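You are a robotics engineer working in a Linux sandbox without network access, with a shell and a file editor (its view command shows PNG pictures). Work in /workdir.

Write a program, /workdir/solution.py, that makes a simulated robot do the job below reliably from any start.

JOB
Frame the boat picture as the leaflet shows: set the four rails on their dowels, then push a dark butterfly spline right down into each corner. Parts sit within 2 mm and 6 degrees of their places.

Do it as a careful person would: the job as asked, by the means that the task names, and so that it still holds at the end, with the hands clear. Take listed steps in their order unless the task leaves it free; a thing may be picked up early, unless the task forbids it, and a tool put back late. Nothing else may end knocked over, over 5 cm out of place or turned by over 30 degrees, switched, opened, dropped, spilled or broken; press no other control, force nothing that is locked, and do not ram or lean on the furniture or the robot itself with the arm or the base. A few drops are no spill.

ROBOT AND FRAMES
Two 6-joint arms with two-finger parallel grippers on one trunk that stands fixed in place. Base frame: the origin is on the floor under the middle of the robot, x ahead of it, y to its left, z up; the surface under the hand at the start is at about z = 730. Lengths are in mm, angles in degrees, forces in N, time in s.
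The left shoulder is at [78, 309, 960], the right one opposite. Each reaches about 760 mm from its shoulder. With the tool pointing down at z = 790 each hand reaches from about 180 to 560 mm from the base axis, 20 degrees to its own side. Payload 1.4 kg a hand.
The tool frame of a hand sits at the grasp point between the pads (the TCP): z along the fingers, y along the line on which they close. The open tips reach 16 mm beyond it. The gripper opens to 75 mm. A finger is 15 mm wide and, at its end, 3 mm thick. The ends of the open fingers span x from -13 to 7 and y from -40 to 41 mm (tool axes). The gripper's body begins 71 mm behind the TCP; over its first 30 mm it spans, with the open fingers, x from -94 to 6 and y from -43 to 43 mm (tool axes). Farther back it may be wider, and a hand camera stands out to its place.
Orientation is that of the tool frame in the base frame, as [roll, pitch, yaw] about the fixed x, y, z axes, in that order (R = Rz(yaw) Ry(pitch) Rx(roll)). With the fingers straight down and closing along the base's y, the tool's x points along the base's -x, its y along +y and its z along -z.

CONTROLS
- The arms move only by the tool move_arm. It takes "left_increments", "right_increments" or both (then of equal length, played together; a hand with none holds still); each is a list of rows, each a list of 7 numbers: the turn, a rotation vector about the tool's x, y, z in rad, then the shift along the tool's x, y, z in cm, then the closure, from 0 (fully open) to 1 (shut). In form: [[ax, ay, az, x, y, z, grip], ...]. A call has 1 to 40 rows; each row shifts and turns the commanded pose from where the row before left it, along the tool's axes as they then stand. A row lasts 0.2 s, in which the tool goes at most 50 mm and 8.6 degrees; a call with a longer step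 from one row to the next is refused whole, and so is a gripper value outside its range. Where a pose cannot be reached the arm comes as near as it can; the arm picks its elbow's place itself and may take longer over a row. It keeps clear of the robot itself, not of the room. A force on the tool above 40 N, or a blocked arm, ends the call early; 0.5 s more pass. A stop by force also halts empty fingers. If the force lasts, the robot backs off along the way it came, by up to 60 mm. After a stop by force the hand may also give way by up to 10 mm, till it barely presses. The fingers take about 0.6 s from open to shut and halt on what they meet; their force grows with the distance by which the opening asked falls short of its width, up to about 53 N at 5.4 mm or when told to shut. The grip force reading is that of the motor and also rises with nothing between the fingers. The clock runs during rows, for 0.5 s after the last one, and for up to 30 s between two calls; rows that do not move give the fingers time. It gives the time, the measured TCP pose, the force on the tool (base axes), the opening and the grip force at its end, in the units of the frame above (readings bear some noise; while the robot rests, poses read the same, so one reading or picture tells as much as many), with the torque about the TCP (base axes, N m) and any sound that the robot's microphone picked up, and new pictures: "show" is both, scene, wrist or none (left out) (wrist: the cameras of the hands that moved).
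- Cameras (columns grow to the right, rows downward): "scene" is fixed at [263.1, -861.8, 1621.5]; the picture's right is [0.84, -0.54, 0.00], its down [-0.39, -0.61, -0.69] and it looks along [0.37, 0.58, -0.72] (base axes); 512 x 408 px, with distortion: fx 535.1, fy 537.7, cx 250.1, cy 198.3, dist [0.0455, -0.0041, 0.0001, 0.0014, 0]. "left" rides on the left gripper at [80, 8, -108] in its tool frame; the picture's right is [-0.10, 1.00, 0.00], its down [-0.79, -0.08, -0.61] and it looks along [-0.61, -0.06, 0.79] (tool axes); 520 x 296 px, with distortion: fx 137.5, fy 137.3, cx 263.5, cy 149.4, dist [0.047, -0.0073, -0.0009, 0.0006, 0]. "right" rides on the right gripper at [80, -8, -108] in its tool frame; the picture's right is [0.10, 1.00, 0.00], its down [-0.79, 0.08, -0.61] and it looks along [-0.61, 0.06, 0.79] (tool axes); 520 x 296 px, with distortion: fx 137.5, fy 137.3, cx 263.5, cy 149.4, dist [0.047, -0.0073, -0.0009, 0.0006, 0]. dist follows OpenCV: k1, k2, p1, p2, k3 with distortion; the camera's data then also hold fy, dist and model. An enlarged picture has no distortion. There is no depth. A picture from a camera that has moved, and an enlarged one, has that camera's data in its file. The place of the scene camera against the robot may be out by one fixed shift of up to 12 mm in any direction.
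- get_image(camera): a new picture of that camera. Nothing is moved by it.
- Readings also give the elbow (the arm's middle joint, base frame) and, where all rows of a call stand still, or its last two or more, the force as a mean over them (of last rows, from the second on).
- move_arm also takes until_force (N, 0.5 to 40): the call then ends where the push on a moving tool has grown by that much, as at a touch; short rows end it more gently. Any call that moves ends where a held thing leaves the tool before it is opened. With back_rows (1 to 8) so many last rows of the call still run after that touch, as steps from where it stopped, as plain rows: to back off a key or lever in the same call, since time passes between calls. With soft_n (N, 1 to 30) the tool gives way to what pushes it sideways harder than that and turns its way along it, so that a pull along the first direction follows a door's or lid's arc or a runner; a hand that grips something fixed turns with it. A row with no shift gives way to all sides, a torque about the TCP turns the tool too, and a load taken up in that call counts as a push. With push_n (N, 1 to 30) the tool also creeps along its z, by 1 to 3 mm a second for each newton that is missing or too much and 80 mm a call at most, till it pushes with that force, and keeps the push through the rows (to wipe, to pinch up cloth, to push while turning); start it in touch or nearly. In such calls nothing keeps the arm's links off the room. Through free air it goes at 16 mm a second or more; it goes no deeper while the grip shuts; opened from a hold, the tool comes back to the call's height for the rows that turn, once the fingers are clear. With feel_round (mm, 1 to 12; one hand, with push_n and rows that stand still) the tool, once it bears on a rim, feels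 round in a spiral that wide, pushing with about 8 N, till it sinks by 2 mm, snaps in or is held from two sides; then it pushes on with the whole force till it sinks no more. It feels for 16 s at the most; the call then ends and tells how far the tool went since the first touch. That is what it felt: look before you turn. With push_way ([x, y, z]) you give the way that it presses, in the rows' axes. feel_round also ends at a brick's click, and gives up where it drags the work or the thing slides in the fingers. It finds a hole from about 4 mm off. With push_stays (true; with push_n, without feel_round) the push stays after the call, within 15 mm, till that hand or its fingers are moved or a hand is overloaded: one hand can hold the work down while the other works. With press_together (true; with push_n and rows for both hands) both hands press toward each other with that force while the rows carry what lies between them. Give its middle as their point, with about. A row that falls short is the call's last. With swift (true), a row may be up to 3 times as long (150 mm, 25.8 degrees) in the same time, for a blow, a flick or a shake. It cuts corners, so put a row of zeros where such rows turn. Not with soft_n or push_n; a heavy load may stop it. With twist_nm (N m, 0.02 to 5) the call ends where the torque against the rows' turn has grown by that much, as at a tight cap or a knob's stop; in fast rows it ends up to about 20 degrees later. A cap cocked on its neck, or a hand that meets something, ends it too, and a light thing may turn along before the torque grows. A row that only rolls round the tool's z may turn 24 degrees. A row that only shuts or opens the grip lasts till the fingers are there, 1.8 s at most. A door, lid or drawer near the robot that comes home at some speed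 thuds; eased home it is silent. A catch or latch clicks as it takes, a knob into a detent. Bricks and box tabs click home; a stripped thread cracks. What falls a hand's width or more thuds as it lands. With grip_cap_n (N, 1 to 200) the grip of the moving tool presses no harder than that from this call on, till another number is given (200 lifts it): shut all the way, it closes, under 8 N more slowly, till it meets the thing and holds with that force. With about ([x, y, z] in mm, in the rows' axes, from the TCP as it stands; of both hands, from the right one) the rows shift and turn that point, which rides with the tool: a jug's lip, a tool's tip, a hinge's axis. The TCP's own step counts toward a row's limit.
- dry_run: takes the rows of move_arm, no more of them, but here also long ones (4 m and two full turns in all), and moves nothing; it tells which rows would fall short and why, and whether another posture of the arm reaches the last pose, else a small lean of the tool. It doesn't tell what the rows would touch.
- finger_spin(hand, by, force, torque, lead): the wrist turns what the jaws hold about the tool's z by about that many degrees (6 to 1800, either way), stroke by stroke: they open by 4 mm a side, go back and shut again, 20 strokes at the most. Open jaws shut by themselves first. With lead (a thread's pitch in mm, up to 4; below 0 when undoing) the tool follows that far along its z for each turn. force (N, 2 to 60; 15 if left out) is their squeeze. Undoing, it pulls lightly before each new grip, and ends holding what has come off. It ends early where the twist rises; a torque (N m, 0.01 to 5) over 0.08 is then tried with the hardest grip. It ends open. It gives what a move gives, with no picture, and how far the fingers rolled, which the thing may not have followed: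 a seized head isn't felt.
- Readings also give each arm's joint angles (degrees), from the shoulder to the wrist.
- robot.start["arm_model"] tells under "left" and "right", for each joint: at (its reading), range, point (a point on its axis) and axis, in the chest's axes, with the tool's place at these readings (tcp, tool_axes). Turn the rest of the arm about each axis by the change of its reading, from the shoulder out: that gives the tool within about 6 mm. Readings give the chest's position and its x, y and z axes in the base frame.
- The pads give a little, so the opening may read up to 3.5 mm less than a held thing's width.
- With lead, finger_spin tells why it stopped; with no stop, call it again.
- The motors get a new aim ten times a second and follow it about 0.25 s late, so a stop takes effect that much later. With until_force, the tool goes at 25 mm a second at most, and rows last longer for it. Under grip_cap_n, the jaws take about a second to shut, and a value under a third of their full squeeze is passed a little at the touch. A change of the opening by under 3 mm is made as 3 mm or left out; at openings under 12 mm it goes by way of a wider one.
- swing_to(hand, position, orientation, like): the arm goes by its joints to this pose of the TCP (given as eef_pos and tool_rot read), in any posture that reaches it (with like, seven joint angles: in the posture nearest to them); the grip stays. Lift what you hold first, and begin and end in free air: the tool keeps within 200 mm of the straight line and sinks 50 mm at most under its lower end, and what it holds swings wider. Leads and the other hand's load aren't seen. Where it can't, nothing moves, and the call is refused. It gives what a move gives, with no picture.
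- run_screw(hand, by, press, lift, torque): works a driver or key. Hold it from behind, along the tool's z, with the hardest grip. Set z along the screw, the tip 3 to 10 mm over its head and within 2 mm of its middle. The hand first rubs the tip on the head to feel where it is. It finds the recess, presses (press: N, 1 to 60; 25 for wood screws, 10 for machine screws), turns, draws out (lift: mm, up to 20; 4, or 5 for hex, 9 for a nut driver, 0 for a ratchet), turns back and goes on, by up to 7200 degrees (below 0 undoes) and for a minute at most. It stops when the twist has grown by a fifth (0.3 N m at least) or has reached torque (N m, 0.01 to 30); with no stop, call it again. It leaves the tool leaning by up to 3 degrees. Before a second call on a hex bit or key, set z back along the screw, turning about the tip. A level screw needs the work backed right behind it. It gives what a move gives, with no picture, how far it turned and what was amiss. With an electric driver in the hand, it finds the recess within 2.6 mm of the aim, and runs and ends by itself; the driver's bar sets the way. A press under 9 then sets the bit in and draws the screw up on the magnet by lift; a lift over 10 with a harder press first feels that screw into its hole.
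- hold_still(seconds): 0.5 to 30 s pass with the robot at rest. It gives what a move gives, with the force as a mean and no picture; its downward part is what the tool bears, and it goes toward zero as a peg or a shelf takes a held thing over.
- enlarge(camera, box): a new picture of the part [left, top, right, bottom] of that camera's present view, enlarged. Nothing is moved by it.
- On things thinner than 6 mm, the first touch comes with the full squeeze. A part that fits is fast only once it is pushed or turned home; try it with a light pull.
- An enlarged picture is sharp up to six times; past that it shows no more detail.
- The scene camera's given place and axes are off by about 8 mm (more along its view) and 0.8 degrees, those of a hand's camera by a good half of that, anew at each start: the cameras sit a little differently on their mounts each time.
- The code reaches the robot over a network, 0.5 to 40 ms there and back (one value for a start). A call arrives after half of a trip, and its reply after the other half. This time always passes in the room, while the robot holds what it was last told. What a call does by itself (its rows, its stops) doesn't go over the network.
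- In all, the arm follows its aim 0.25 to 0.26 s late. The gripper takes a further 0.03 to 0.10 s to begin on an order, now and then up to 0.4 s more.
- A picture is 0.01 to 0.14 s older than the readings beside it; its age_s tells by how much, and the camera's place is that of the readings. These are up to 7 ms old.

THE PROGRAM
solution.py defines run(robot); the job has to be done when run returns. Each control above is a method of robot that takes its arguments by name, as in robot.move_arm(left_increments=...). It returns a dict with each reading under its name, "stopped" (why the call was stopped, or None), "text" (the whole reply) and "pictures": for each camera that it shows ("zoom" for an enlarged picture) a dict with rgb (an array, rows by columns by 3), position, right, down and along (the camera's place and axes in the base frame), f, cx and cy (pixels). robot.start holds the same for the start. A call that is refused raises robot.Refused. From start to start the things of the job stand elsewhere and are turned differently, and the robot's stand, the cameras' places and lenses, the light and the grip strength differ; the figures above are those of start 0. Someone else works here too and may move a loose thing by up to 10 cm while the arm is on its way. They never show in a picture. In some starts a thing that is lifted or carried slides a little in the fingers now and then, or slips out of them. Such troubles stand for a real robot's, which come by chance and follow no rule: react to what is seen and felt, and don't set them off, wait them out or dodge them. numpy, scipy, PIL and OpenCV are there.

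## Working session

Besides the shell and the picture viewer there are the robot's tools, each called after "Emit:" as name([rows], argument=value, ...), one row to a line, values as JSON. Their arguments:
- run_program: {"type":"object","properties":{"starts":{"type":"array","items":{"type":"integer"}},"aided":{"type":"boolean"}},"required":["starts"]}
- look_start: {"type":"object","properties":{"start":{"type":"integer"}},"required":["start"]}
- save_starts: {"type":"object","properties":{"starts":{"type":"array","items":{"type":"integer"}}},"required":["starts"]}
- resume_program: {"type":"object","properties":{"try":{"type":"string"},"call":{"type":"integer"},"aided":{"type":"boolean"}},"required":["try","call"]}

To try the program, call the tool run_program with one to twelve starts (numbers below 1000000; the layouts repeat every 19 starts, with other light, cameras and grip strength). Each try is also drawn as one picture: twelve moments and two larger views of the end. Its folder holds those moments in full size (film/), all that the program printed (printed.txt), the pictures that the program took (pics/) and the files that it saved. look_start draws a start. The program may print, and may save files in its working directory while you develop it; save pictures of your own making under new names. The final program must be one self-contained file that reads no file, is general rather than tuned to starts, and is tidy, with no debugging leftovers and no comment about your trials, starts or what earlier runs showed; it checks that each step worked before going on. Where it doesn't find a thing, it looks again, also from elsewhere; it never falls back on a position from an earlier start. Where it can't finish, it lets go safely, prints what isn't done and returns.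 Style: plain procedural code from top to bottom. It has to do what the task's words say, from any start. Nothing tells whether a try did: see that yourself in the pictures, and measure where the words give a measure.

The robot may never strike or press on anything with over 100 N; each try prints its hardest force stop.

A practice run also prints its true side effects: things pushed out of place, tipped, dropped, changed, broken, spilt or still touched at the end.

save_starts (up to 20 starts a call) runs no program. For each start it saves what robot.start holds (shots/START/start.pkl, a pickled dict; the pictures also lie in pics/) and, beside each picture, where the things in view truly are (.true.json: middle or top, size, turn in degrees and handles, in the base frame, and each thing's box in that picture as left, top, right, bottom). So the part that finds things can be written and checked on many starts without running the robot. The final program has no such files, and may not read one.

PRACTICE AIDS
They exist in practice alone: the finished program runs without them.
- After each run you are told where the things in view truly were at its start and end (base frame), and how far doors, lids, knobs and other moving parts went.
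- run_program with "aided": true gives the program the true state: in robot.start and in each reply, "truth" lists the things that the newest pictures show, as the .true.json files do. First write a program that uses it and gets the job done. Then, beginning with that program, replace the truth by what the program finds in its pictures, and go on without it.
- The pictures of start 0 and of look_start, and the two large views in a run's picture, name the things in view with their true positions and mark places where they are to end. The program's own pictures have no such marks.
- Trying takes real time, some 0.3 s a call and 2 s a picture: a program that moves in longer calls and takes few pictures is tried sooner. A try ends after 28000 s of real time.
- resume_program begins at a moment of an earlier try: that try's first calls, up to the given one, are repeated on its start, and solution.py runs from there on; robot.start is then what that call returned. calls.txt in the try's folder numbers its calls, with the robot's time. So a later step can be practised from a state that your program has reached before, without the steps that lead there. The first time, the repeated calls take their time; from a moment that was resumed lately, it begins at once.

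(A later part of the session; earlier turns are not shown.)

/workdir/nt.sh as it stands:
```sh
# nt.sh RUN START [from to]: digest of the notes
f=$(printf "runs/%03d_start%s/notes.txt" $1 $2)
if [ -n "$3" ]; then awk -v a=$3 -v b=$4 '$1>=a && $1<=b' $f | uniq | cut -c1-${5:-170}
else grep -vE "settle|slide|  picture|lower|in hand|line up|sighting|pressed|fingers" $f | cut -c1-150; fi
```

```bash
cd /workdir && sh nt.sh 50 390 | head -250
```

```text
83   refit spline [0.99, 176, [458.8, 410.8, 750.7], [-0.9, -1.9, 3.7, 0.7, 0.5, 160.6]]
85   refit spline [0.93, 155, [469.5, 284.9, 751.5], [-1.5, 0.2, 4.5, -0.7, -0.1, 144.1]]
88   refit spline [0.97, 206, [407.4, -144.9, 741.2], [2.5, 0.7, -5.8, -44.4, 48.9, -87.0]]
90   refit spline [0.91, 195, [467.2, -283.0, 752.4], [0.7, 2.4, 5.4, 0.7, 0.6, 175.1]]
90 survey [['spline', 467.0, -283.0, 752.0, 0.91], ['spline', 407.0, -145.0, 741.0, 0.97], ['short', 544.0, -252.0, 746.0, 0.99], ['long', 652.0, -291
90 tow left 0 14.34 140.78 [-148.7, -74.7, 0.0] [96.0, 33.0, 4.2] 0 [381.88, -17.85, 171.33, 7.57]
100   shut 5.4 6 [1.0, -0.5, -0.1] [-3.7, 3.2, 2.7]
116 tow right 0 12.7 27.36 [3.9, -53.0, 0.0] [-52.0, 77.0, 4.2] 0 [380.32, 1.46, -165.44, 8.23]
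124   shut 5.4 6 [1.2, -0.3, -0.5] [3.1, 2.9, 1.0]
156   refit long [0.99, 342, [670.0, 404.3, 745.7], [-1.7, -0.3, 1.1, 0.8, -0.0, 0.3]]
156 pick left long [670.0, 404.3, 745.7] 21.5 44.0 [74.9, -0.0, -12.2, -0.0, -36.0, 0.0]
160   refit long [0.06, 25, [683.3, 419.8, 741.7], [-20.7, 0.6, -2.6, -3.3, -0.6, -1.3]]
160 tow left 0 9.5 12.14 [-18.6, 30.3, 0.0] [96.0, 33.0, 4.2] 0 [373.07, 20.84, -172.75, 3.52]
169   shut 5.1 6 [0.1, -1.1, -0.4] [-4.1, 5.9, 2.2]
183   refit long [0.06, 22, [665.9, 395.3, 748.6], [9.8, 2.5, 2.3, -1.0, 1.9, 2.4]]
186   refit long [0.24, 92, [666.0, 399.4, 754.7], [7.0, -0.0, 8.6, 3.3, -1.7, -5.8]]
186 GONE long [670.0, 404.3, 745.7]
191   refit long [0.93, 498, [752.9, 400.7, 739.8], [-1.9, -1.4, 3.7, 1.3, 0.3, 0.4]]
191 rake [752.9, 400.7, 739.8] 49.76 92.0 [-1.0, 0.3, -0.0] 0
195   refit long [0.98, 426, [752.5, 398.9, 737.5], [1.7, 0.9, -2.3, 0.2, 0.0, -0.3]]
216   refit long [0.88, 455, [731.9, 408.2, 737.8], [-1.3, -0.9, 1.5, 0.5, -0.0, 0.3]]
219   refit long [0.88, 445, [732.0, 408.8, 737.6], [-0.5, -0.3, -0.2, -0.1, 0.1, 0.1]]
222   refit long [0.86, 439, [731.7, 408.5, 737.4], [0.4, -0.0, -0.1, -0.0, -0.1, -0.1]]
225   refit long [0.89, 454, [732.0, 408.3, 738.7], [-0.1, 0.4, 1.2, 0.0, 0.1, 0.0]]
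229   refit long [1.0, 297, [652.7, -293.6, 745.8], [-2.6, 0.7, -1.4, 0.3, 0.4, -0.4]]
229 pick right long [652.7, -293.6, 745.8] 23.0 44.0 [-0.3, -2.2, -12.9, 24.1, -15.4, -176.3]
233   refit long [0.99, 299, [653.7, -291.5, 746.7], [1.6, -1.7, 0.9, -0.3, -0.4, 0.3]]
239   shut 27.4 28.0 [3.0, 0.6, 2.2] [-9.3, -1.8, 2.7]
247 set down [340.0, -425.0, 737.0] 0.01
258   refit long [0.97, 307, [341.1, -423.3, 738.0], [-1.5, 0.6, -0.8, 3.4, -0.9, 0.4]]
258 pick right long [341.1, -423.3, 738.0] 0.0 44.0 [2.6, -0.0, -12.7, -0.0, -0.6, -0.0]
262   refit long [0.96, 260, [342.7, -422.0, 737.1], [-1.9, 1.0, -0.8, 1.3, 0.3, -0.0]]
266   shut 27.0 28.0 [0.7, -0.0, 0.5] [-4.7, 0.6, 3.3]
269 put in long 0
293 inspect long 0 0.97 272 [0.05, -0.19, -0.03] [0.0, 0.0, -0.1, 0.2, 0.1, -0.0] 26.66
297   refit long [0.87, 445, [732.0, 409.0, 737.8], [-0.5, -0.5, -0.9, -0.1, 0.1, 0.1]]
300   refit long [0.87, 443, [732.0, 408.8, 738.1], [0.1, 0.1, 0.3, -0.1, -0.0, -0.0]]
303   refit long [0.87, 437, [732.1, 408.7, 738.2], [-0.0, 0.2, 0.1, -0.1, 0.0, 0.0]]
306   refit long [0.88, 451, [732.1, 408.9, 738.3], [-0.2, -0.1, 0.1, -0.1, 0.0, 0.0]]
309   refit long [0.88, 448, [732.1, 408.8, 738.5], [0.2, 0.1, 0.3, -0.0, -0.0, -0.0]]
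312   refit long [0.87, 443, [732.2, 408.2, 738.5], [0.3, 0.5, -0.1, -0.0, -0.0, -0.1]]
315   refit long [0.88, 453, [732.0, 408.1, 738.3], [0.2, -0.0, -0.2, -0.1, -0.0, 0.0]]
318   refit long [0.86, 434, [732.1, 407.2, 737.9], [0.6, 0.6, -0.4, -0.1, 0.0, -0.1]]
321   refit long [0.87, 443, [732.2, 407.0, 737.7], [0.1, 0.2, -0.2, -0.1, -0.0, -0.0]]
324   refit long [0.88, 451, [732.2, 407.1, 738.3], [-0.1, -0.0, 0.6, -0.1, 0.0, 0.0]]
327   refit long [0.88, 449, [732.2, 407.8, 738.7], [-0.6, -0.5, 0.4, -0.0, 0.0, 0.1]]
330   refit long [0.87, 443, [732.3, 408.6, 738.2], [-0.6, -0.4, -0.5, -0.0, 0.0, 0.1]]
333   refit long [0.87, 446, [731.9, 408.8, 738.1], [0.2, -0.5, -0.1, -0.1, -0.1, -0.0]]
336   refit long [0.88, 452, [731.8, 408.8, 738.1], [0.0, -0.1, 0.0, -0.1, -0.0, -0.0]]
339   refit long [0.87, 449, [731.9, 409.0, 738.3], [-0.2, -0.0, 0.2, -0.1, 0.0, 0.0]]
342   refit long [0.88, 452, [732.0, 408.9, 738.3], [0.0, 0.1, 0.0, -0.1, 0.0, -0.0]]
345   refit long [0.87, 443, [732.0, 408.9, 738.5], [0.0, -0.0, 0.2, -0.1, -0.0, -0.1]]
348   refit long [0.87, 443, [732.2, 408.3, 738.4], [0.3, 0.6, -0.1, -0.0, -0.0, 0.0]]
351   refit long [0.87, 447, [731.8, 407.9, 737.7], [0.6, -0.1, -0.7, -0.1, 0.0, -0.0]]
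354   refit long [0.85, 436, [732.3, 407.2, 738.4], [0.1, 0.8, 0.7, -0.1, 0.0, -0.0]]
357   refit long [0.87, 439, [732.3, 407.6, 738.2], [-0.3, -0.2, -0.1, -0.1, -0.0, -0.0]]
360   refit long [0.87, 445, [732.4, 407.3, 738.3], [0.2, 0.2, 0.1, -0.0, 0.1, 0.1]]
363   refit long [0.87, 440, [732.4, 407.4, 738.5], [-0.1, -0.1, 0.2, -0.0, -0.0, -0.0]]
366   refit long [0.88, 454, [732.3, 405.9, 738.5], [1.2, 0.9, -0.0, -0.1, -0.0, -0.2]]
369   refit long [0.86, 441, [732.7, 405.3, 738.9], [0.2, 0.7, 0.4, -0.1, 0.0, -0.0]]
372   refit long [0.87, 443, [732.7, 405.3, 738.7], [0.0, 0.0, -0.1, -0.0, 0.0, 0.1]]
375   refit long [0.87, 437, [732.6, 405.5, 738.6], [-0.0, -0.2, -0.2, -0.1, -0.1, -0.0]]
378   refit long [0.87, 445, [732.3, 407.0, 738.1], [-1.0, -1.3, -0.5, -0.1, 0.0, 0.2]]
381   refit long [0.88, 448, [732.5, 407.8, 738.3], [-0.6, -0.4, 0.2, -0.0, 0.1, 0.1]]
384   refit long [0.87, 445, [732.2, 408.4, 738.0], [-0.2, -0.7, -0.3, -0.1, -0.1, 0.1]]
387   refit long [0.86, 437, [732.0, 409.1, 737.8], [-0.4, -0.6, -0.2, -0.1, -0.1, -0.0]]
390   refit long [0.88, 445, [731.9, 409.0, 737.8], [0.1, -0.0, 0.0, -0.1, 0.0, 0.0]]
393   refit long [0.88, 446, [731.9, 409.0, 738.2], [-0.0, 0.0, 0.3, -0.1, 0.0, -0.0]]
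396   refit long [0.87, 443, [731.9, 408.8, 738.2], [0.1, 0.1, 0.1, -0.1, -0.0, -0.0]]
399   refit long [0.87, 441, [732.0, 408.8, 738.2], [-0.1, 0.1, -0.0, -0.1, 0.0, 0.0]]
402   refit long [0.87, 442, [732.3, 408.2, 738.1], [0.3, 0.6, -0.1, -0.0, -0.0, -0.0]]
405   refit long [0.87, 446, [732.2, 408.1, 738.1], [0.1, 0.0, -0.0, -0.1, 0.0, -0.1]]
408   refit long [0.86, 441, [732.0, 406.8, 737.5], [1.1, 0.7, -0.6, -0.1, -0.1, -0.1]]
411   refit long [0.89, 450, [732.5, 406.3, 738.4], [0.0, 0.8, 0.9, -0.0, 0.1, 0.0]]
414   refit long [0.86, 438, [732.5, 405.4, 737.9], [0.6, 0.6, -0.5, -0.1, -0.1, -0.1]]
417   refit long [0.87, 440, [732.2, 405.6, 738.2], [0.1, -0.4, 0.3, -0.1, 0.0, 0.0]]
420   refit long [0.88, 447, [732.4, 405.7, 738.2], [-0.2, 0.1, -0.0, -0.1, 0.1, 0.0]]
423   refit long [0.86, 431, [732.4, 406.9, 738.7], [-0.9, -0.8, 0.5, -0.0, 0.0, 0.1]]
426   refit long [0.89, 448, [732.4, 407.4, 738.5], [-0.4, -0.4, -0.2, -0.1, -0.1, 0.1]]
429   refit long [0.87, 438, [732.6, 407.4, 738.4], [-0.1, 0.1, -0.1, -0.0, 0.0, 0.0]]
432   refit long [0.87, 440, [732.5, 407.9, 738.1], [-0.4, -0.4, -0.3, -0.0, -0.0, 0.0]]
435   refit long [0.88, 445, [732.1, 407.9, 738.1], [0.3, -0.3, 0.0, -0.1, -0.0, 0.0]]
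438   refit long [0.87, 436, [732.3, 407.6, 738.1], [0.1, 0.3, -0.0, -0.1, -0.1, -0.1]]
441   refit long [0.87, 440, [731.9, 408.0, 738.2], [-0.0, -0.5, 0.2, -0.1, 0.1, 0.1]]
444   refit long [0.88, 446, [732.0, 407.9, 738.4], [-0.0, 0.0, 0.1, -0.1, 0.0, -0.0]]
447   refit long [0.86, 434, [732.2, 407.7, 738.7], [0.1, 0.3, 0.3, -0.1, 0.0, -0.1]]
450   refit long [0.88, 445, [732.2, 407.8, 738.8], [-0.1, 0.0, 0.1, -0.1, -0.0, -0.0]]
453   refit long [0.87, 439, [732.2, 407.8, 738.8], [-0.0, 0.0, 0.0, -0.1, 0.0, 0.0]]
456   refit long [0.88, 441, [732.2, 407.8, 738.8], [0.0, -0.0, -0.0, -0.0, -0.0, -0.0]]
459   refit long [0.88, 444, [732.3, 407.7, 738.7], [0.0, 0.1, -0.1, -0.1, 0.0, 0.0]]
462   refit long [0.88, 447, [732.3, 407.7, 738.7], [-0.0, 0.1, -0.0, -0.1, 0.0, 0.0]]
465   refit long [0.87, 436, [732.3, 407.7, 738.7], [0.0, -0.0, -0.0, -0.1, -0.0, -0.0]]
```

View /workdir/runs/050_start390/film.png

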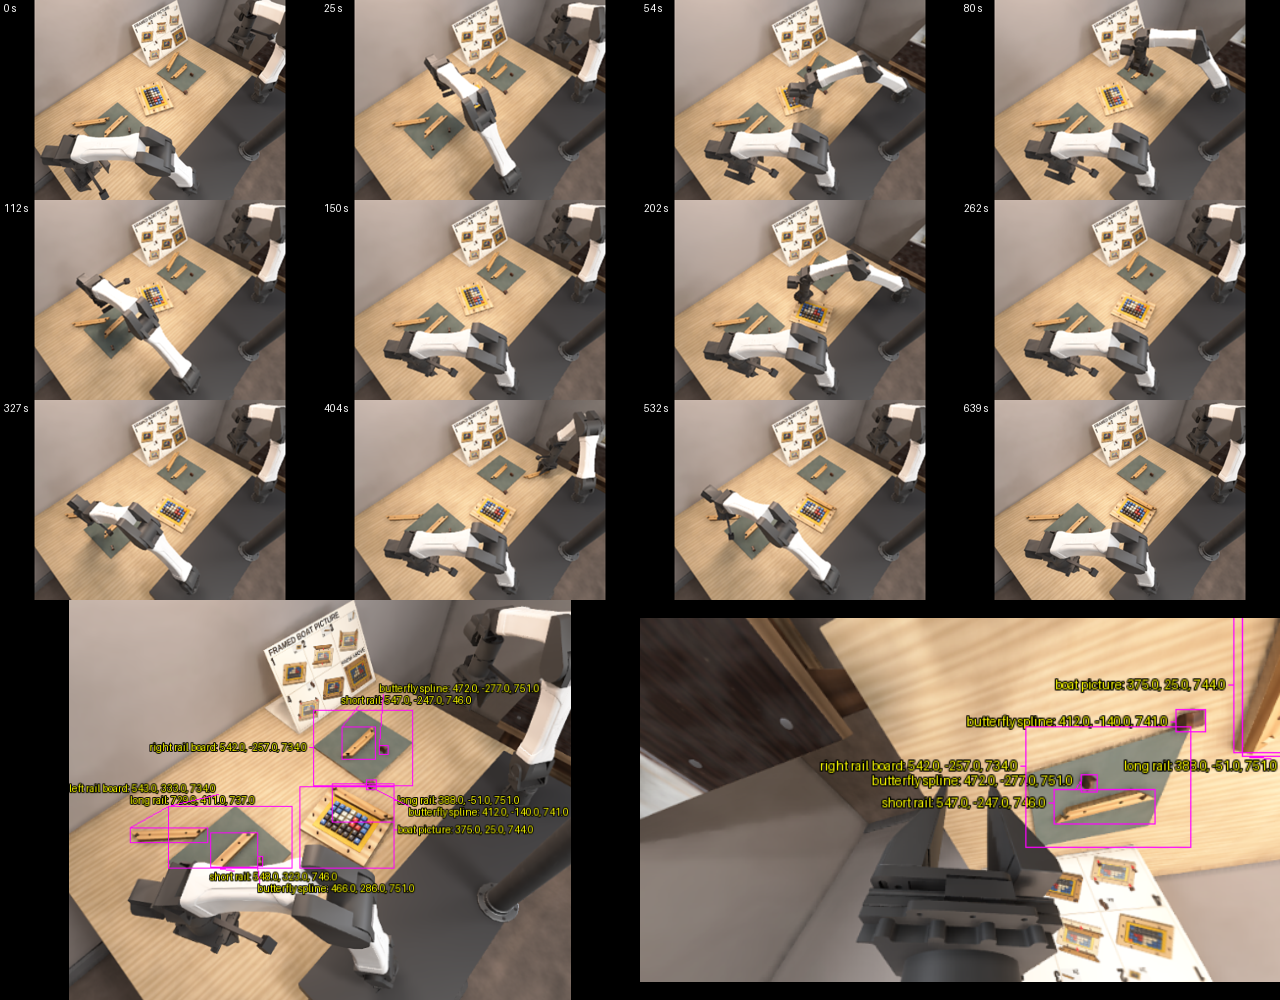

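```bash
cd /workdir && wc -l src/* && cat src/g_plan.py
```

```text
  107 src/a_head.py
  242 src/b_arm.py
  208 src/c_cam.py
  117 src/d_shapes.py
  273 src/e_look.py
  323 src/f_find.py
  307 src/g_plan.py
  372 src/h_do.py
   92 src/z_run.py
 2041 total
# ---------------------------------------------------------------- planning

# The finger's solid, slice by slice: z, its back edge, its front edge and its thickness.
FINGER_SLICES = [(16, 3, 4.5, 3), (14, -3.5, 4.5, 3.3), (12, -10.4, 4.5, 3.6), (8, -13.5, 4.6, 4.3),
                 (3, -17.7, 4.7, 5.1), (-4, -23.5, 5, 6.2), (-13, -31, 5.1, 7.8), (-25, -41, 5.3, 13),
                 (-40, -53, 5.5, 19), (-60, -68, 5.5, 27)]
FINGER_POINTS = np.array([(x, y, z) for z, back, front, thickness in FINGER_SLICES
                          for x in np.linspace(back, front, 6) for y in (0, thickness)])
BODY_POINTS = np.array([(x, y, -68) for x in np.linspace(-94, 6, 6) for y in np.linspace(-48, 48, 5)]
                       + list(itertools.product((64, 96), (-24, 0, 24), (-92, -124))), float)
STAND = (pose(None, (STAND_FRONT - 100, 0, TABLE + 130)), (100, 700, 42))
HOVER = 42
TRAIL = 220      # towed by a dowel, the picture swings in behind it like a cart of this length


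def obstacles(*without):
    """Boxes, as pose and half size, for all that is known to stand on the table, and for the robot's stand."""
    boxes = [STAND, (W.picture, (*MAT, MAT_TOP)), (raised(W.picture, -10), (*BASE, 10)),
             (W.picture, (*KEY_BLOCK, KEY_TOP))]
    boxes += [(W.picture @ pose(None, (*centre, 0)), (3, 3, DOWEL_TOP)) for centre in DOWELS]
    boxes += [(T, (BOARD_HALF, BOARD_HALF, BOARD_HEIGHT / 2)) for T in W.boards]
    boxes += [(T, HALF_SIZE[kind]) for kind, T in seated_parts()]
    return boxes + [part_box(part) for part in W.parts if not any(part is left_out for left_out in without)]


def part_box(part):
    return part.T, HALF_SIZE[part.kind] if part.score else (13, 13, 16)


def ground_box(part):
    """The rectangle that a part covers, seen from above."""
    return pose(rz(bearing(part.T[:, 0])), part.T[:3, 3]), HALF_SIZE[part.kind][:2] if part.kind in RAILS else (12, 12)


def distances(points, T, half):
    """How far points are from a box; below zero inside it."""
    beyond = abs((points - T[:3, 3]) @ T[:3, :3])[..., :len(half)] - half
    return np.linalg.norm(np.maximum(beyond, 0), axis=-1) + np.minimum(beyond.max(-1), 0)


def clearance(tool, width, boxes):
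    """The least distance of a hand from the table and the boxes."""
    points = apply(tool, np.vstack([finger(FINGER_POINTS, 1, width), finger(FINGER_POINTS, -1, width), BODY_POINTS]))
    near = [box for box in boxes if distances(tool[:3, 3], *box) < 170]
    return min([points[:, 2].min() - TABLE] + [distances(points, *box).min() for box in near])


def within_reach(hand, tool, spare=2):
    """Whether the hand can take a pose and hover over it, with so many degrees to spare in its joints."""
    above = raised(tool, HOVER)
    return slack(hand, tool) > spare and slack(hand, above) > spare - 3 and clearance(above, 30, [STAND]) > -8


def tips_at(R, pitch, width, point):
    """The tool pose whose pads lie on either side of a point, with the lowest fingertip at its height."""
    T = pose(R, point - R @ (-2.5 + 0.07 * pitch, 0, 12))
    tips = apply(T, np.vstack([finger(FINGER_OUTLINE[1:4], sign, width) for sign in (1, -1)]))
    return raised(T, point[2] - tips[:, 2].min())


def grips(part):
    """Ways to hold a loose part, the plainest first; if it proves hard to take, also more askew
    and in a shuffled order. An exact one is fit for putting the part in."""
    T, rail = part.T, part.kind in RAILS
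    if rail:
        reach = HALF_SIZE[part.kind][0] - 42
        leans = (0, 3, -3, 6, -6, 10, -10) + (20, -20, 32, -32) * (part.attempts > 4)
        ways = itertools.product((1, 2), (0, 8, 16, 24, 32, -8, -16, -24), leans,
                                 (0, 12, -12, 24, -24, 45, -45, reach, -reach))
    else:
        ways = itertools.product(range(3), sorted((*range(-36, 37, 6), 39), key=abs), (0, 4, -4), (0,))
    found = []
    for (axis, pitch, lean, along), sign in itertools.product(ways, (1, -1)):
        closing, width = sign * T[:3, axis], 2 * HALF_SIZE[part.kind][axis]
        slope = math.degrees(math.asin(np.clip(closing[2], -1, 1)))
        if abs(slope) > (46 if rail else 30) or abs(lean) > 10 and abs(lean - slope) > abs(slope):
            continue
        height = HALF_SIZE[part.kind][3 - axis] if rail else np.ptp(apply(T, SPLINE_CORNERS)[:, 2]) / 2
        R = pointing_down(bearing(closing) + 90, pitch, lean - slope)
        point = apply(T, (along, 0, 0)) + (0, 0, max(3.7 - height, height - 12) - 0.07 * abs(lean) * rail)
        cost = 0.25 * abs(pitch) * (1 + (pitch < 0)) + 1.5 * abs(lean) + 0.2 * abs(along) + 10 * (axis - rail)
        found.append(SimpleNamespace(
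            hold=inv(T) @ tips_at(R, pitch, width, point), axis=axis, width=width,
            cost=cost + W.dice.uniform(0, 4 * np.clip(part.attempts - 3, 0, 5)),
            exact=abs(lean) <= 4 and abs(along) < 25 and axis == rail and (not rail or -1 < pitch < 20)))
    return sorted(found, key=lambda grip: grip.cost)


def squeezed(in_hand, axis):
    """A part's pose in the hand once the pads have centred it and squared it up."""
    return pose(lined_up(in_hand[:3, :3], axis, (0, 1, 0)), in_hand[:3, 3] * (1, 0, 1))


def sunk(part):
    """By how much a part seems to lie below its ground, which shows the arm's error in height there."""
    on_board = any(distances(part.T[:3, 3], board, (BOARD_HALF - 8,) * 2) < 0 for board in W.boards)
    return max(TABLE + BOARD_HEIGHT * on_board - corners_of(part.kind, part.T)[:, 2].min(), 0)


def usable_grips(hand, part):
    """The grips that the hand can take, each with the widest opening that there is room for.
    If the part proves hard to take, the fingers may graze what stands beside it."""
    boxes, error, room = obstacles(part), sunk(part), np.clip(5 - 0.6 * part.attempts, -3, 1.5)
    for grip in grips(part):
        tool = part.T @ grip.hold
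        if within_reach(hand, tool):
            grip.opening = next((grip.width + extra for extra in (16, 10) if all(
                clearance(raised(tool, error), width, boxes) > room
                for width in (grip.width, grip.width + extra))), None)
            if grip.opening:
                grip.in_hand = squeezed(inv(grip.hold), grip.axis)
                yield grip


def turned_ways(kind, T):
    """The poses at which a part looks as it does at T."""
    turns = (np.eye(3), rz(180), rx(180), ry(180)) if kind == "spline" else (np.eye(3),)
    return [T @ pose(R) for R in turns]


def share_of_slots(hand, kind):
    """The open slots that fall to a hand: as many as it has parts for, and those most to its side."""
    def lead(index):
        point = apply(W.picture, SLOTS[kind][index][:3, 3])
        return beyond_base(hand, point) - beyond_base(other(hand), point)

    others = sum(nearer_hand(part.T[:3, 3]) != hand for part in loose(kind))
    return sorted(open_slots(kind), key=lead)[:max(1, len(open_slots(kind)) - others)]


def way_in(hand, kind, in_hand, width, margin):
    """The index of the slot that suits a held part best, and the part's pose in the hand as it goes in."""
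    found = []
    for index, turned in itertools.product(share_of_slots(hand, kind), turned_ways(kind, in_hand)):
        tool = W.picture @ SLOTS[kind][index] @ inv(turned)
        if (tool[2, 2] < -0.78 and within_reach(hand, tool, 5 * margin - 1)
                and clearance(raised(tool, 7 if kind == "spline" else 1), width + 7, obstacles()) > 2 * margin - 1.7):
            found.append((slack(hand, tool), index, turned))
    return max(found, key=lambda entry: entry[0])[1:] if found else None


def grip_for_slot(hand, part):
    """A grip with which a part can go straight into its slot."""
    return next((grip for grip in usable_grips(hand, part)
                 if grip.exact and way_in(hand, part.kind, grip.in_hand, grip.width, margin=1)), None)


def footprint(kind, T, margin):
    x, y, z = HALF_SIZE[kind] + margin
    return apply(T, ring(rectangle(x, y), -z + margin, 8, trim=0)[:, :3])


def free_places(hand, kind, part=None):
    """Poses for a part on level ground near an arm, well away from all else, the handiest first."""
    found = []
    crowd = [part_box(known) for known in W.parts if known is not part] + [(W.picture, np.add(BASE, 25))]
    for x, y, yaw in itertools.product(range(260, 560, 20), range(150, 450, 25), (0, 25, -25)):
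        point = np.array([x, y * SIDE[hand], TABLE + HALF_SIZE[kind][2]])
        T = pose(rz(bearing(point - arm_base(hand)) + 90 + yaw), point)
        rim = footprint(kind, T, 10)
        on_board = any(distances(rim, board, (BOARD_HALF,) * 2).max() < 0 for board in W.boards)
        on_table = (share_on(W.surface, footprint(kind, T, 40)) > 0.9 and rim[:, 0].min() > STAND_FRONT + 40
                    and all(distances(rim, board, (BOARD_HALF,) * 2).min() > 6 for board in W.boards))
        room = min(distances(np.vstack([rim, point]), *box).min() for box in crowd)
        if (on_board or on_table) and room > 20 and beyond_base(hand, point) < 480:
            towpath = max(250 - abs(rim[:, 1]).min(), 0) * on_table
            cost = 0.2 * abs(beyond_base(hand, point) - 330) + 0.4 * abs(yaw) + max(60 - room, 0) + towpath
            found.append((cost, raised(T, BOARD_HEIGHT * on_board)))
    return [T for _, T in sorted(found, key=lambda entry: entry[0])]


def way_down(hand, kind, in_hand, width, places, part=None):
    """The tool pose that sets a held part down at one of the places, as nearly the right way up as the hand
    can turn it, so that it tips the rest of the way. Also gives the part's tilt there."""
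    boxes, up = obstacles(part), in_hand[:3, 2]
    if kind in RAILS:
        pitch, most_roll, spins = -math.atan(in_hand[2, 0] / in_hand[0, 0]), 40, (0, 180)
    else:
        up = up * (-np.sign(up[2]) or 1)
        pitch, most_roll, spins = math.atan2(-up[0], -up[2]), 15, (0, 180, 90, 270)
    pitch, roll = np.degrees([pitch, -math.atan2(up[1], math.hypot(up[0], up[2]))])
    for place, spin in itertools.product(places[:25], spins):
        R = pointing_down(bearing(place[:, 0]) + spin, np.clip(pitch, -36, 39), np.clip(roll, -most_roll, most_roll))
        tool = pose(R, place[:3, 3] - R @ in_hand[:3, 3])
        tool = raised(tool, place[2, 3] - HALF_SIZE[kind][2] - corners_of(kind, tool @ in_hand)[:, 2].min())
        if within_reach(hand, tool, 4) and clearance(tool, width + 12, boxes) > 1:
            return tool, tilt(R @ up)
    return None


def grip_for_setting_aside(hand, part):
    """A grip with which a part can be set down elsewhere, the right way up if possible."""
    places, best = free_places(hand, part.kind, part), (math.inf, None)
    for grip in usable_grips(hand, part):
        if grip.cost > best[0]:
            break
        way = way_down(hand, part.kind, grip.in_hand, grip.width, places, part)
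        if way and grip.cost + 3 * way[1] < best[0]:
            best = (grip.cost + 3 * way[1], grip)
    return best[1]


def hooks(hand, rail):
    """A pose of the shut fingers, leaning outward, that hooks behind a far rail; and the way to pull.
    A rail that has tipped over a board's edge climbs back only if it is pulled by its upper end."""
    outward = unit(flat(rail.T[:3, 3] - arm_base(hand)))
    across = unit(np.cross((0, 0, 1), rail.T[:3, 0]))
    away, boxes, found = across * np.sign(across @ outward), obstacles(rail), []
    corner = max(rectangle(14, 7), key=lambda corner: (away + (0, 0, 1)) @ rail.T[:3, 1:3] @ corner)
    best_place, error = 72 * np.sign(rail.T[2, 0]) * (tilt(rail.T[:3, 2]) > 2.5), sunk(rail)
    for along, lean, pitch, flip in itertools.product(range(-72, 73, 8), range(15, 46, 3), (0, -12, 12, 24), (1, -1)):
        edge = apply(rail.T, (along, *corner))
        low = max(edge[2] - 9.5, TABLE + BOARD_HEIGHT + 3.5 - error)
        behind = 8 + (edge[2] - low) * math.tan(math.radians(lean + 9))
        tool = tips_at(pointing_down(bearing(away) + 90 * flip, pitch, -lean * flip), pitch, 0,
                       flat(edge) + away * behind + (0, 0, low))
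        if edge[2] - low > 3.5 and within_reach(hand, tool, 1):
            found.append((0.5 * abs(along - best_place) + lean + 0.3 * abs(pitch) - 2 * (edge[2] - low)
                          + 0.1 * abs(motor_angles(hand, tool)[5]), tool))
    return next(((tool, -unit(away + outward)) for _, tool in sorted(found, key=lambda entry: entry[0])
                 if clearance(raised(tool, error), 0, boxes) > 1.5), None)


def in_the_way(rail, shift, room):
    """The parts that a rail would come too near if it slid by a shift."""
    swept = np.vstack([footprint(rail.kind, shifted(rail.T, s * shift), 0) for s in np.linspace(0.3, 1, 4)])
    return [part for part in W.parts if part is not rail and distances(swept, *ground_box(part)).min() < room]


def awkwardness(centres, yaws):
    """By how many mm the open slots would be too far from their arms, or too near the stand,
    with the picture at each of these places."""
    c, s, worst = np.cos(yaws)[:, None], np.sin(yaws)[:, None], np.full(len(yaws), -50.0)
    for kind in KINDS:
        if open_slots(kind):
            u, v = np.array([SLOTS[kind][index][:2, 3] for index in open_slots(kind)]).T
            x, y = centres[:, :1] + c * u - s * v, centres[:, 1:2] + s * u + c * v
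            left, right = (np.hypot(x - arm_base(hand)[0], y - arm_base(hand)[1]) for hand in HANDS)
            sides = [nearer_hand(part.T[:3, 3]) for part in loose(kind)]
            share = np.clip(len(u) // 2, min(sides.count("left"), len(u)), max(len(u) - sides.count("right"), 0))
            far = np.where((left - right).argsort(1).argsort(1) < share, left, right) - 490
            worst = np.maximum(worst, np.maximum(far, STAND_FRONT + 100 - x).max(1))
    return worst


def present_awkwardness():
    return awkwardness(W.picture[None, :2, 3], np.radians([bearing(W.picture[:, 0])]))[0]


def towing_holds():
    """For each hand, the best hold on each free dowel and each seated rail: hand, hold in the
    picture's frame, the handle's place there and its width. After misses, the hand's turn is varied."""
    handles = [(np.r_[centre, 4.2], 6, None) for centre in DOWELS
               if all(distances(apply(W.picture, (*centre, 7)), T, HALF_SIZE[kind]) > 0 for kind, T in seated_parts())]
    handles += [(SLOTS[kind][index][:3, 3] - (0, 0, 2.5), 28, SLOTS[kind][index])
                for kind, index in W.seated if kind in RAILS]
    for hand, (handle, width, slot) in itertools.product(HANDS, handles):
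        point = apply(W.picture, handle)
        boxes = [box for box in obstacles() if distances(point + (0, 0, 3), *box) > 0]
        yaws = ([bearing(point - arm_base(hand)) + 180 + turn for turn in (0, 25, -25, 50, -50)] if slot is None
                else [bearing((W.picture @ slot)[:, 0]) + turn for turn in (0, 180)])
        for pitch, yaw in itertools.product((*range(0, 43, 6), 46), np.roll(yaws, -(W.missed_tows // 2))):
            tool = tips_at(pointing_down(yaw, pitch), pitch, width, point)
            if within_reach(hand, tool, 4) and clearance(tool, width + 14, boxes) > 1:
                yield SimpleNamespace(hand=hand, hold=inv(W.picture) @ tool, handle=handle, width=width, pitch=pitch)
                break


def plan_towing():
    """The straight pull that brings the picture best within reach; after misses, other holds get their chance."""
    best, yaw = None, math.radians(bearing(W.picture[:, 0]))
    outline = ring(rectangle(*BASE), 0, 16, trim=0)
    outline = outline[:, 0] + 1j * outline[:, 1]
    for hold in towing_holds():
        start, handle = apply(W.picture, hold.handle), complex(*hold.handle[:2])
        ends = np.array([complex(x, y) for x in range(270, 480, 12) for y in range(-216, 217, 12)])
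        pulls = ends - complex(*start[:2])
        askew = np.angle(handle * np.exp(1j * yaw) * pulls.conj())
        keep = (abs(askew) < 1.7) & (abs(pulls) > 10) & (abs(ends - complex(*arm_base(hold.hand)[:2])) < 480)
        if not keep.any():
            continue
        pulls, askew, share = pulls[keep, None], askew[keep, None], np.linspace(0, 1, 10)
        trail = TRAIL if hold.width < 10 else math.inf
        yaws = yaw - askew + 2 * np.arctan(np.tan(askew / 2) * np.exp(-abs(pulls) * share / trail))
        centres = complex(*start[:2]) + pulls * share - handle * np.exp(1j * yaws)
        rims = centres[..., None] + outline * np.exp(1j * yaws)[..., None]
        rims = np.stack([rims.real, rims.imag, 0 * rims.real], -1)
        awkward = awkwardness(np.c_[centres[:, -1].real, centres[:, -1].imag], yaws[:, -1])
        cost = awkward + 0.03 * abs(pulls[:, 0]) + 0.15 * hold.pitch + 3 * abs(askew[:, 0])
        cost += W.dice.uniform(0, 20 * (W.missed_tows // 2))
        for board in W.boards:
            gaps = distances(rims, board, (BOARD_HALF,) * 2).min(2)
            cost += 2.5 * np.maximum(np.minimum(gaps[:, 0], 12) - gaps.min(1), 0)
        struck = np.zeros((len(pulls), len(W.parts)), bool)
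        for number, part in enumerate(W.parts):
            gaps = distances(rims, *ground_box(part)).min(2)
            struck[:, number] = gaps.min(1) < np.minimum(gaps[:, 0] - 1, 18)
            cost += struck[:, number] * (40 if part.kind in RAILS else 5)
        index = cost.argmin()
        if best is None or cost[index] < best.cost:
            best = SimpleNamespace(**vars(hold), cost=cost[index], gain=present_awkwardness() - awkward[index],
                                   pull=np.r_[pulls[index].real, pulls[index].imag, 0],
                                   struck=list(itertools.compress(W.parts, struck[index])))
            best.end = [centres[index, -1].real, centres[index, -1].imag, math.degrees(yaws[index, -1]), awkward[index]]  #dev
    return best
```

```bash
cd /workdir && cat src/z_run.py; cat src/a_head.py
```

```text
# ---------------------------------------------------------------- the job

def start_up(robot):
    W.__dict__.clear()
    W.robot, W.now = robot, robot.start
    W.chest = np.array(robot.start["chest position"], float)
    W.picture, W.sightings, W.place, W.misfit = None, [], 0, 0
    W.tows, W.missed_tows = 0, 0
    W.parts, W.seated, W.pushed, W.held = [], set(), set(), None
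    W.fallen, W.fallen_along = None, np.zeros(3)
    W.boards, W.mistakes, W.surveys, W.surface = [], [], 0, np.zeros(MAP_SHAPE, np.float32)
    W.errors, W.unseat, W.aim, W.closure, W.mount, W.wood = {}, {}, {}, {}, {}, {}
    W.straightest = dict.fromkeys(HANDS, STRAIGHTEST)
    W.dice = np.random.default_rng(0)
    for hand in HANDS:
        set_errors(hand, np.zeros(11))
        W.aim[hand], W.closure[hand] = read_pose(hand), 0.0
        W.mount[hand] = inv(read_pose(hand)) @ camera_pose(robot.start["pictures"][hand])


def calibrate():
    if not all(calibrate_camera(hand) for hand in HANDS):
        print("The hand cameras could not be calibrated.")
        return False
    for hand in HANDS:
        if not find_picture(hand, sight_picture):
            print("The boat picture was not found.")
            return False
        calibrate_arm(hand, 6)
    return True


def bring_picture_near(stuck):
    """Tow the picture if that helps. False if it stays where it is."""
    tolerance = -50 if stuck else 27 if W.seated else 15
    plan = plan_towing() if present_awkwardness() > tolerance and W.tows < 16 else None
    if plan is None or plan.gain < 6:
        return False
    tow_picture(plan)
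    return True


def all_sit():
    """Look once more at each part in its slot."""
    def middle(slot):
        return apply(W.picture, SLOTS[slot[0]][slot[1]][:3, 3])

    return all(confirm(nearer_hand(middle(slot)), *slot, looking=False)
               for slot in sorted(W.seated, key=lambda slot: middle(slot)[1]))


def assemble():
    """Work through the leaflet's order: long rails, short rails, splines."""
    calibrated_near = False
    for _ in range(70):
        due = next((kind for kind in KINDS if open_slots(kind)), None)
        if due is None:
            if all_sit():
                return
        elif W.fallen is not None:
            point, W.fallen = W.fallen, None
            for way in range(5):
                search_near(point, way)
        elif not loose(due) or (lacking() and W.surveys < 2):
            if W.surveys > 7:
                return
            survey()
        else:
            strays = [part for part in W.parts if part.score and on_the_picture(part) and part.attempts < 8]
            part = min(strays or loose(due), key=lambda part: (part.attempts // 4, -part.T[1, 3]))
            if not strays and bring_picture_near(stuck=part.attempts > 4):
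                continue
            if not calibrated_near:
                calibrated_near = True
                for hand in HANDS:
                    calibrate_arm(hand, 4)
            work_on(part, part.kind == due)


def run(robot):
    start_up(robot)
    try:
        if calibrate():
            assemble()
    except Exception as error:
        print(f"The work ended early: {error!r}")
    if W.held and holding(W.held.hand):
        set_down(W.held.hand)
    for hand in HANDS:
        stow(hand)
    missing = [f"{len(open_slots(kind))} {NAMES[kind]}(s)" for kind in KINDS if open_slots(kind)]
    print("Not in place: " + ", ".join(missing) + "." if missing else "The picture is framed.")
"""Frame the boat picture: four rails onto their dowels, then a spline into each corner.

Lengths are in mm and angles in degrees. Poses are 4 x 4 matrices in the base frame.
Everything is found with the hand cameras, by fitting the edges of the parts' shapes.
"""
import functools
import itertools
import math
from types import SimpleNamespace

import cv2
import numpy as np
from scipy.ndimage import gaussian_filter1d

HANDS = ("left", "right")
SIDE = {"left": 1, "right": -1}

# The robot and all that is learnt about the scene during one run.
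W = SimpleNamespace()


# ---------------------------------------------------------------- poses

def rx(deg):
    c, s = math.cos(math.radians(deg)), math.sin(math.radians(deg))
    return np.array([[1, 0, 0], [0, c, -s], [0, s, c]])


def ry(deg):
    c, s = math.cos(math.radians(deg)), math.sin(math.radians(deg))
    return np.array([[c, 0, s], [0, 1, 0], [-s, 0, c]])


def rz(deg):
    c, s = math.cos(math.radians(deg)), math.sin(math.radians(deg))
    return np.array([[c, -s, 0], [s, c, 0], [0, 0, 1]])


def pose(R=None, p=(0, 0, 0)):
    T = np.eye(4)
    if R is not None:
        T[:3, :3] = R
    T[:3, 3] = p
    return T


def inv(T):
    return pose(T[:3, :3].T, -T[:3, :3].T @ T[:3, 3])


def apply(T, points):
    return np.asarray(points, float) @ T[:3, :3].T + T[:3, 3]


def shifted(T, by):
    return pose(T[:3, :3], T[:3, 3] + by)


def raised(T, by):
    return shifted(T, (0, 0, by))


def from_vector(v):
    """Pose from a shift and a rotation vector (rad)."""
    return pose(cv2.Rodrigues(np.array(v[3:], float))[0], v[:3])


def to_vector(T):
    R = T[:3, :3]
    axis = np.array([R[2, 1] - R[1, 2], R[0, 2] - R[2, 0], R[1, 0] - R[0, 1]]) / 2
    sine = np.linalg.norm(axis)
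    return np.r_[T[:3, 3], axis * math.atan2(sine, (np.trace(R) - 1) / 2) / max(sine, 1e-12)]


def apart(A, B):
    """Distance and angle between two poses."""
    cosine = (np.trace(A[:3, :3].T @ B[:3, :3]) - 1) / 2
    return np.linalg.norm(A[:3, 3] - B[:3, 3]), math.degrees(math.acos(np.clip(cosine, -1, 1)))


def bearing(v):
    return math.degrees(math.atan2(v[1], v[0]))


def tilt(v):
    """Angle between a line and the vertical."""
    return math.degrees(math.atan2(math.hypot(v[0], v[1]), abs(v[2])))


def flat(v):
    return np.array([v[0], v[1], 0.0])


def unit(v):
    return np.asarray(v, float) / max(np.linalg.norm(v), 1e-9)


def lined_up(R, axis, way):
    """Axes turned a little, so that one of them lies along a way."""
    return cv2.Rodrigues(np.cross(R[:, axis], way) * np.sign(R[:, axis] @ way))[0] @ R


def pointing_down(yaw, pitch=0, roll=0):
    """Tool axes with x along yaw; a positive pitch brings the camera's side down."""
    return rz(yaw) @ rx(180 + roll) @ ry(-pitch)
```

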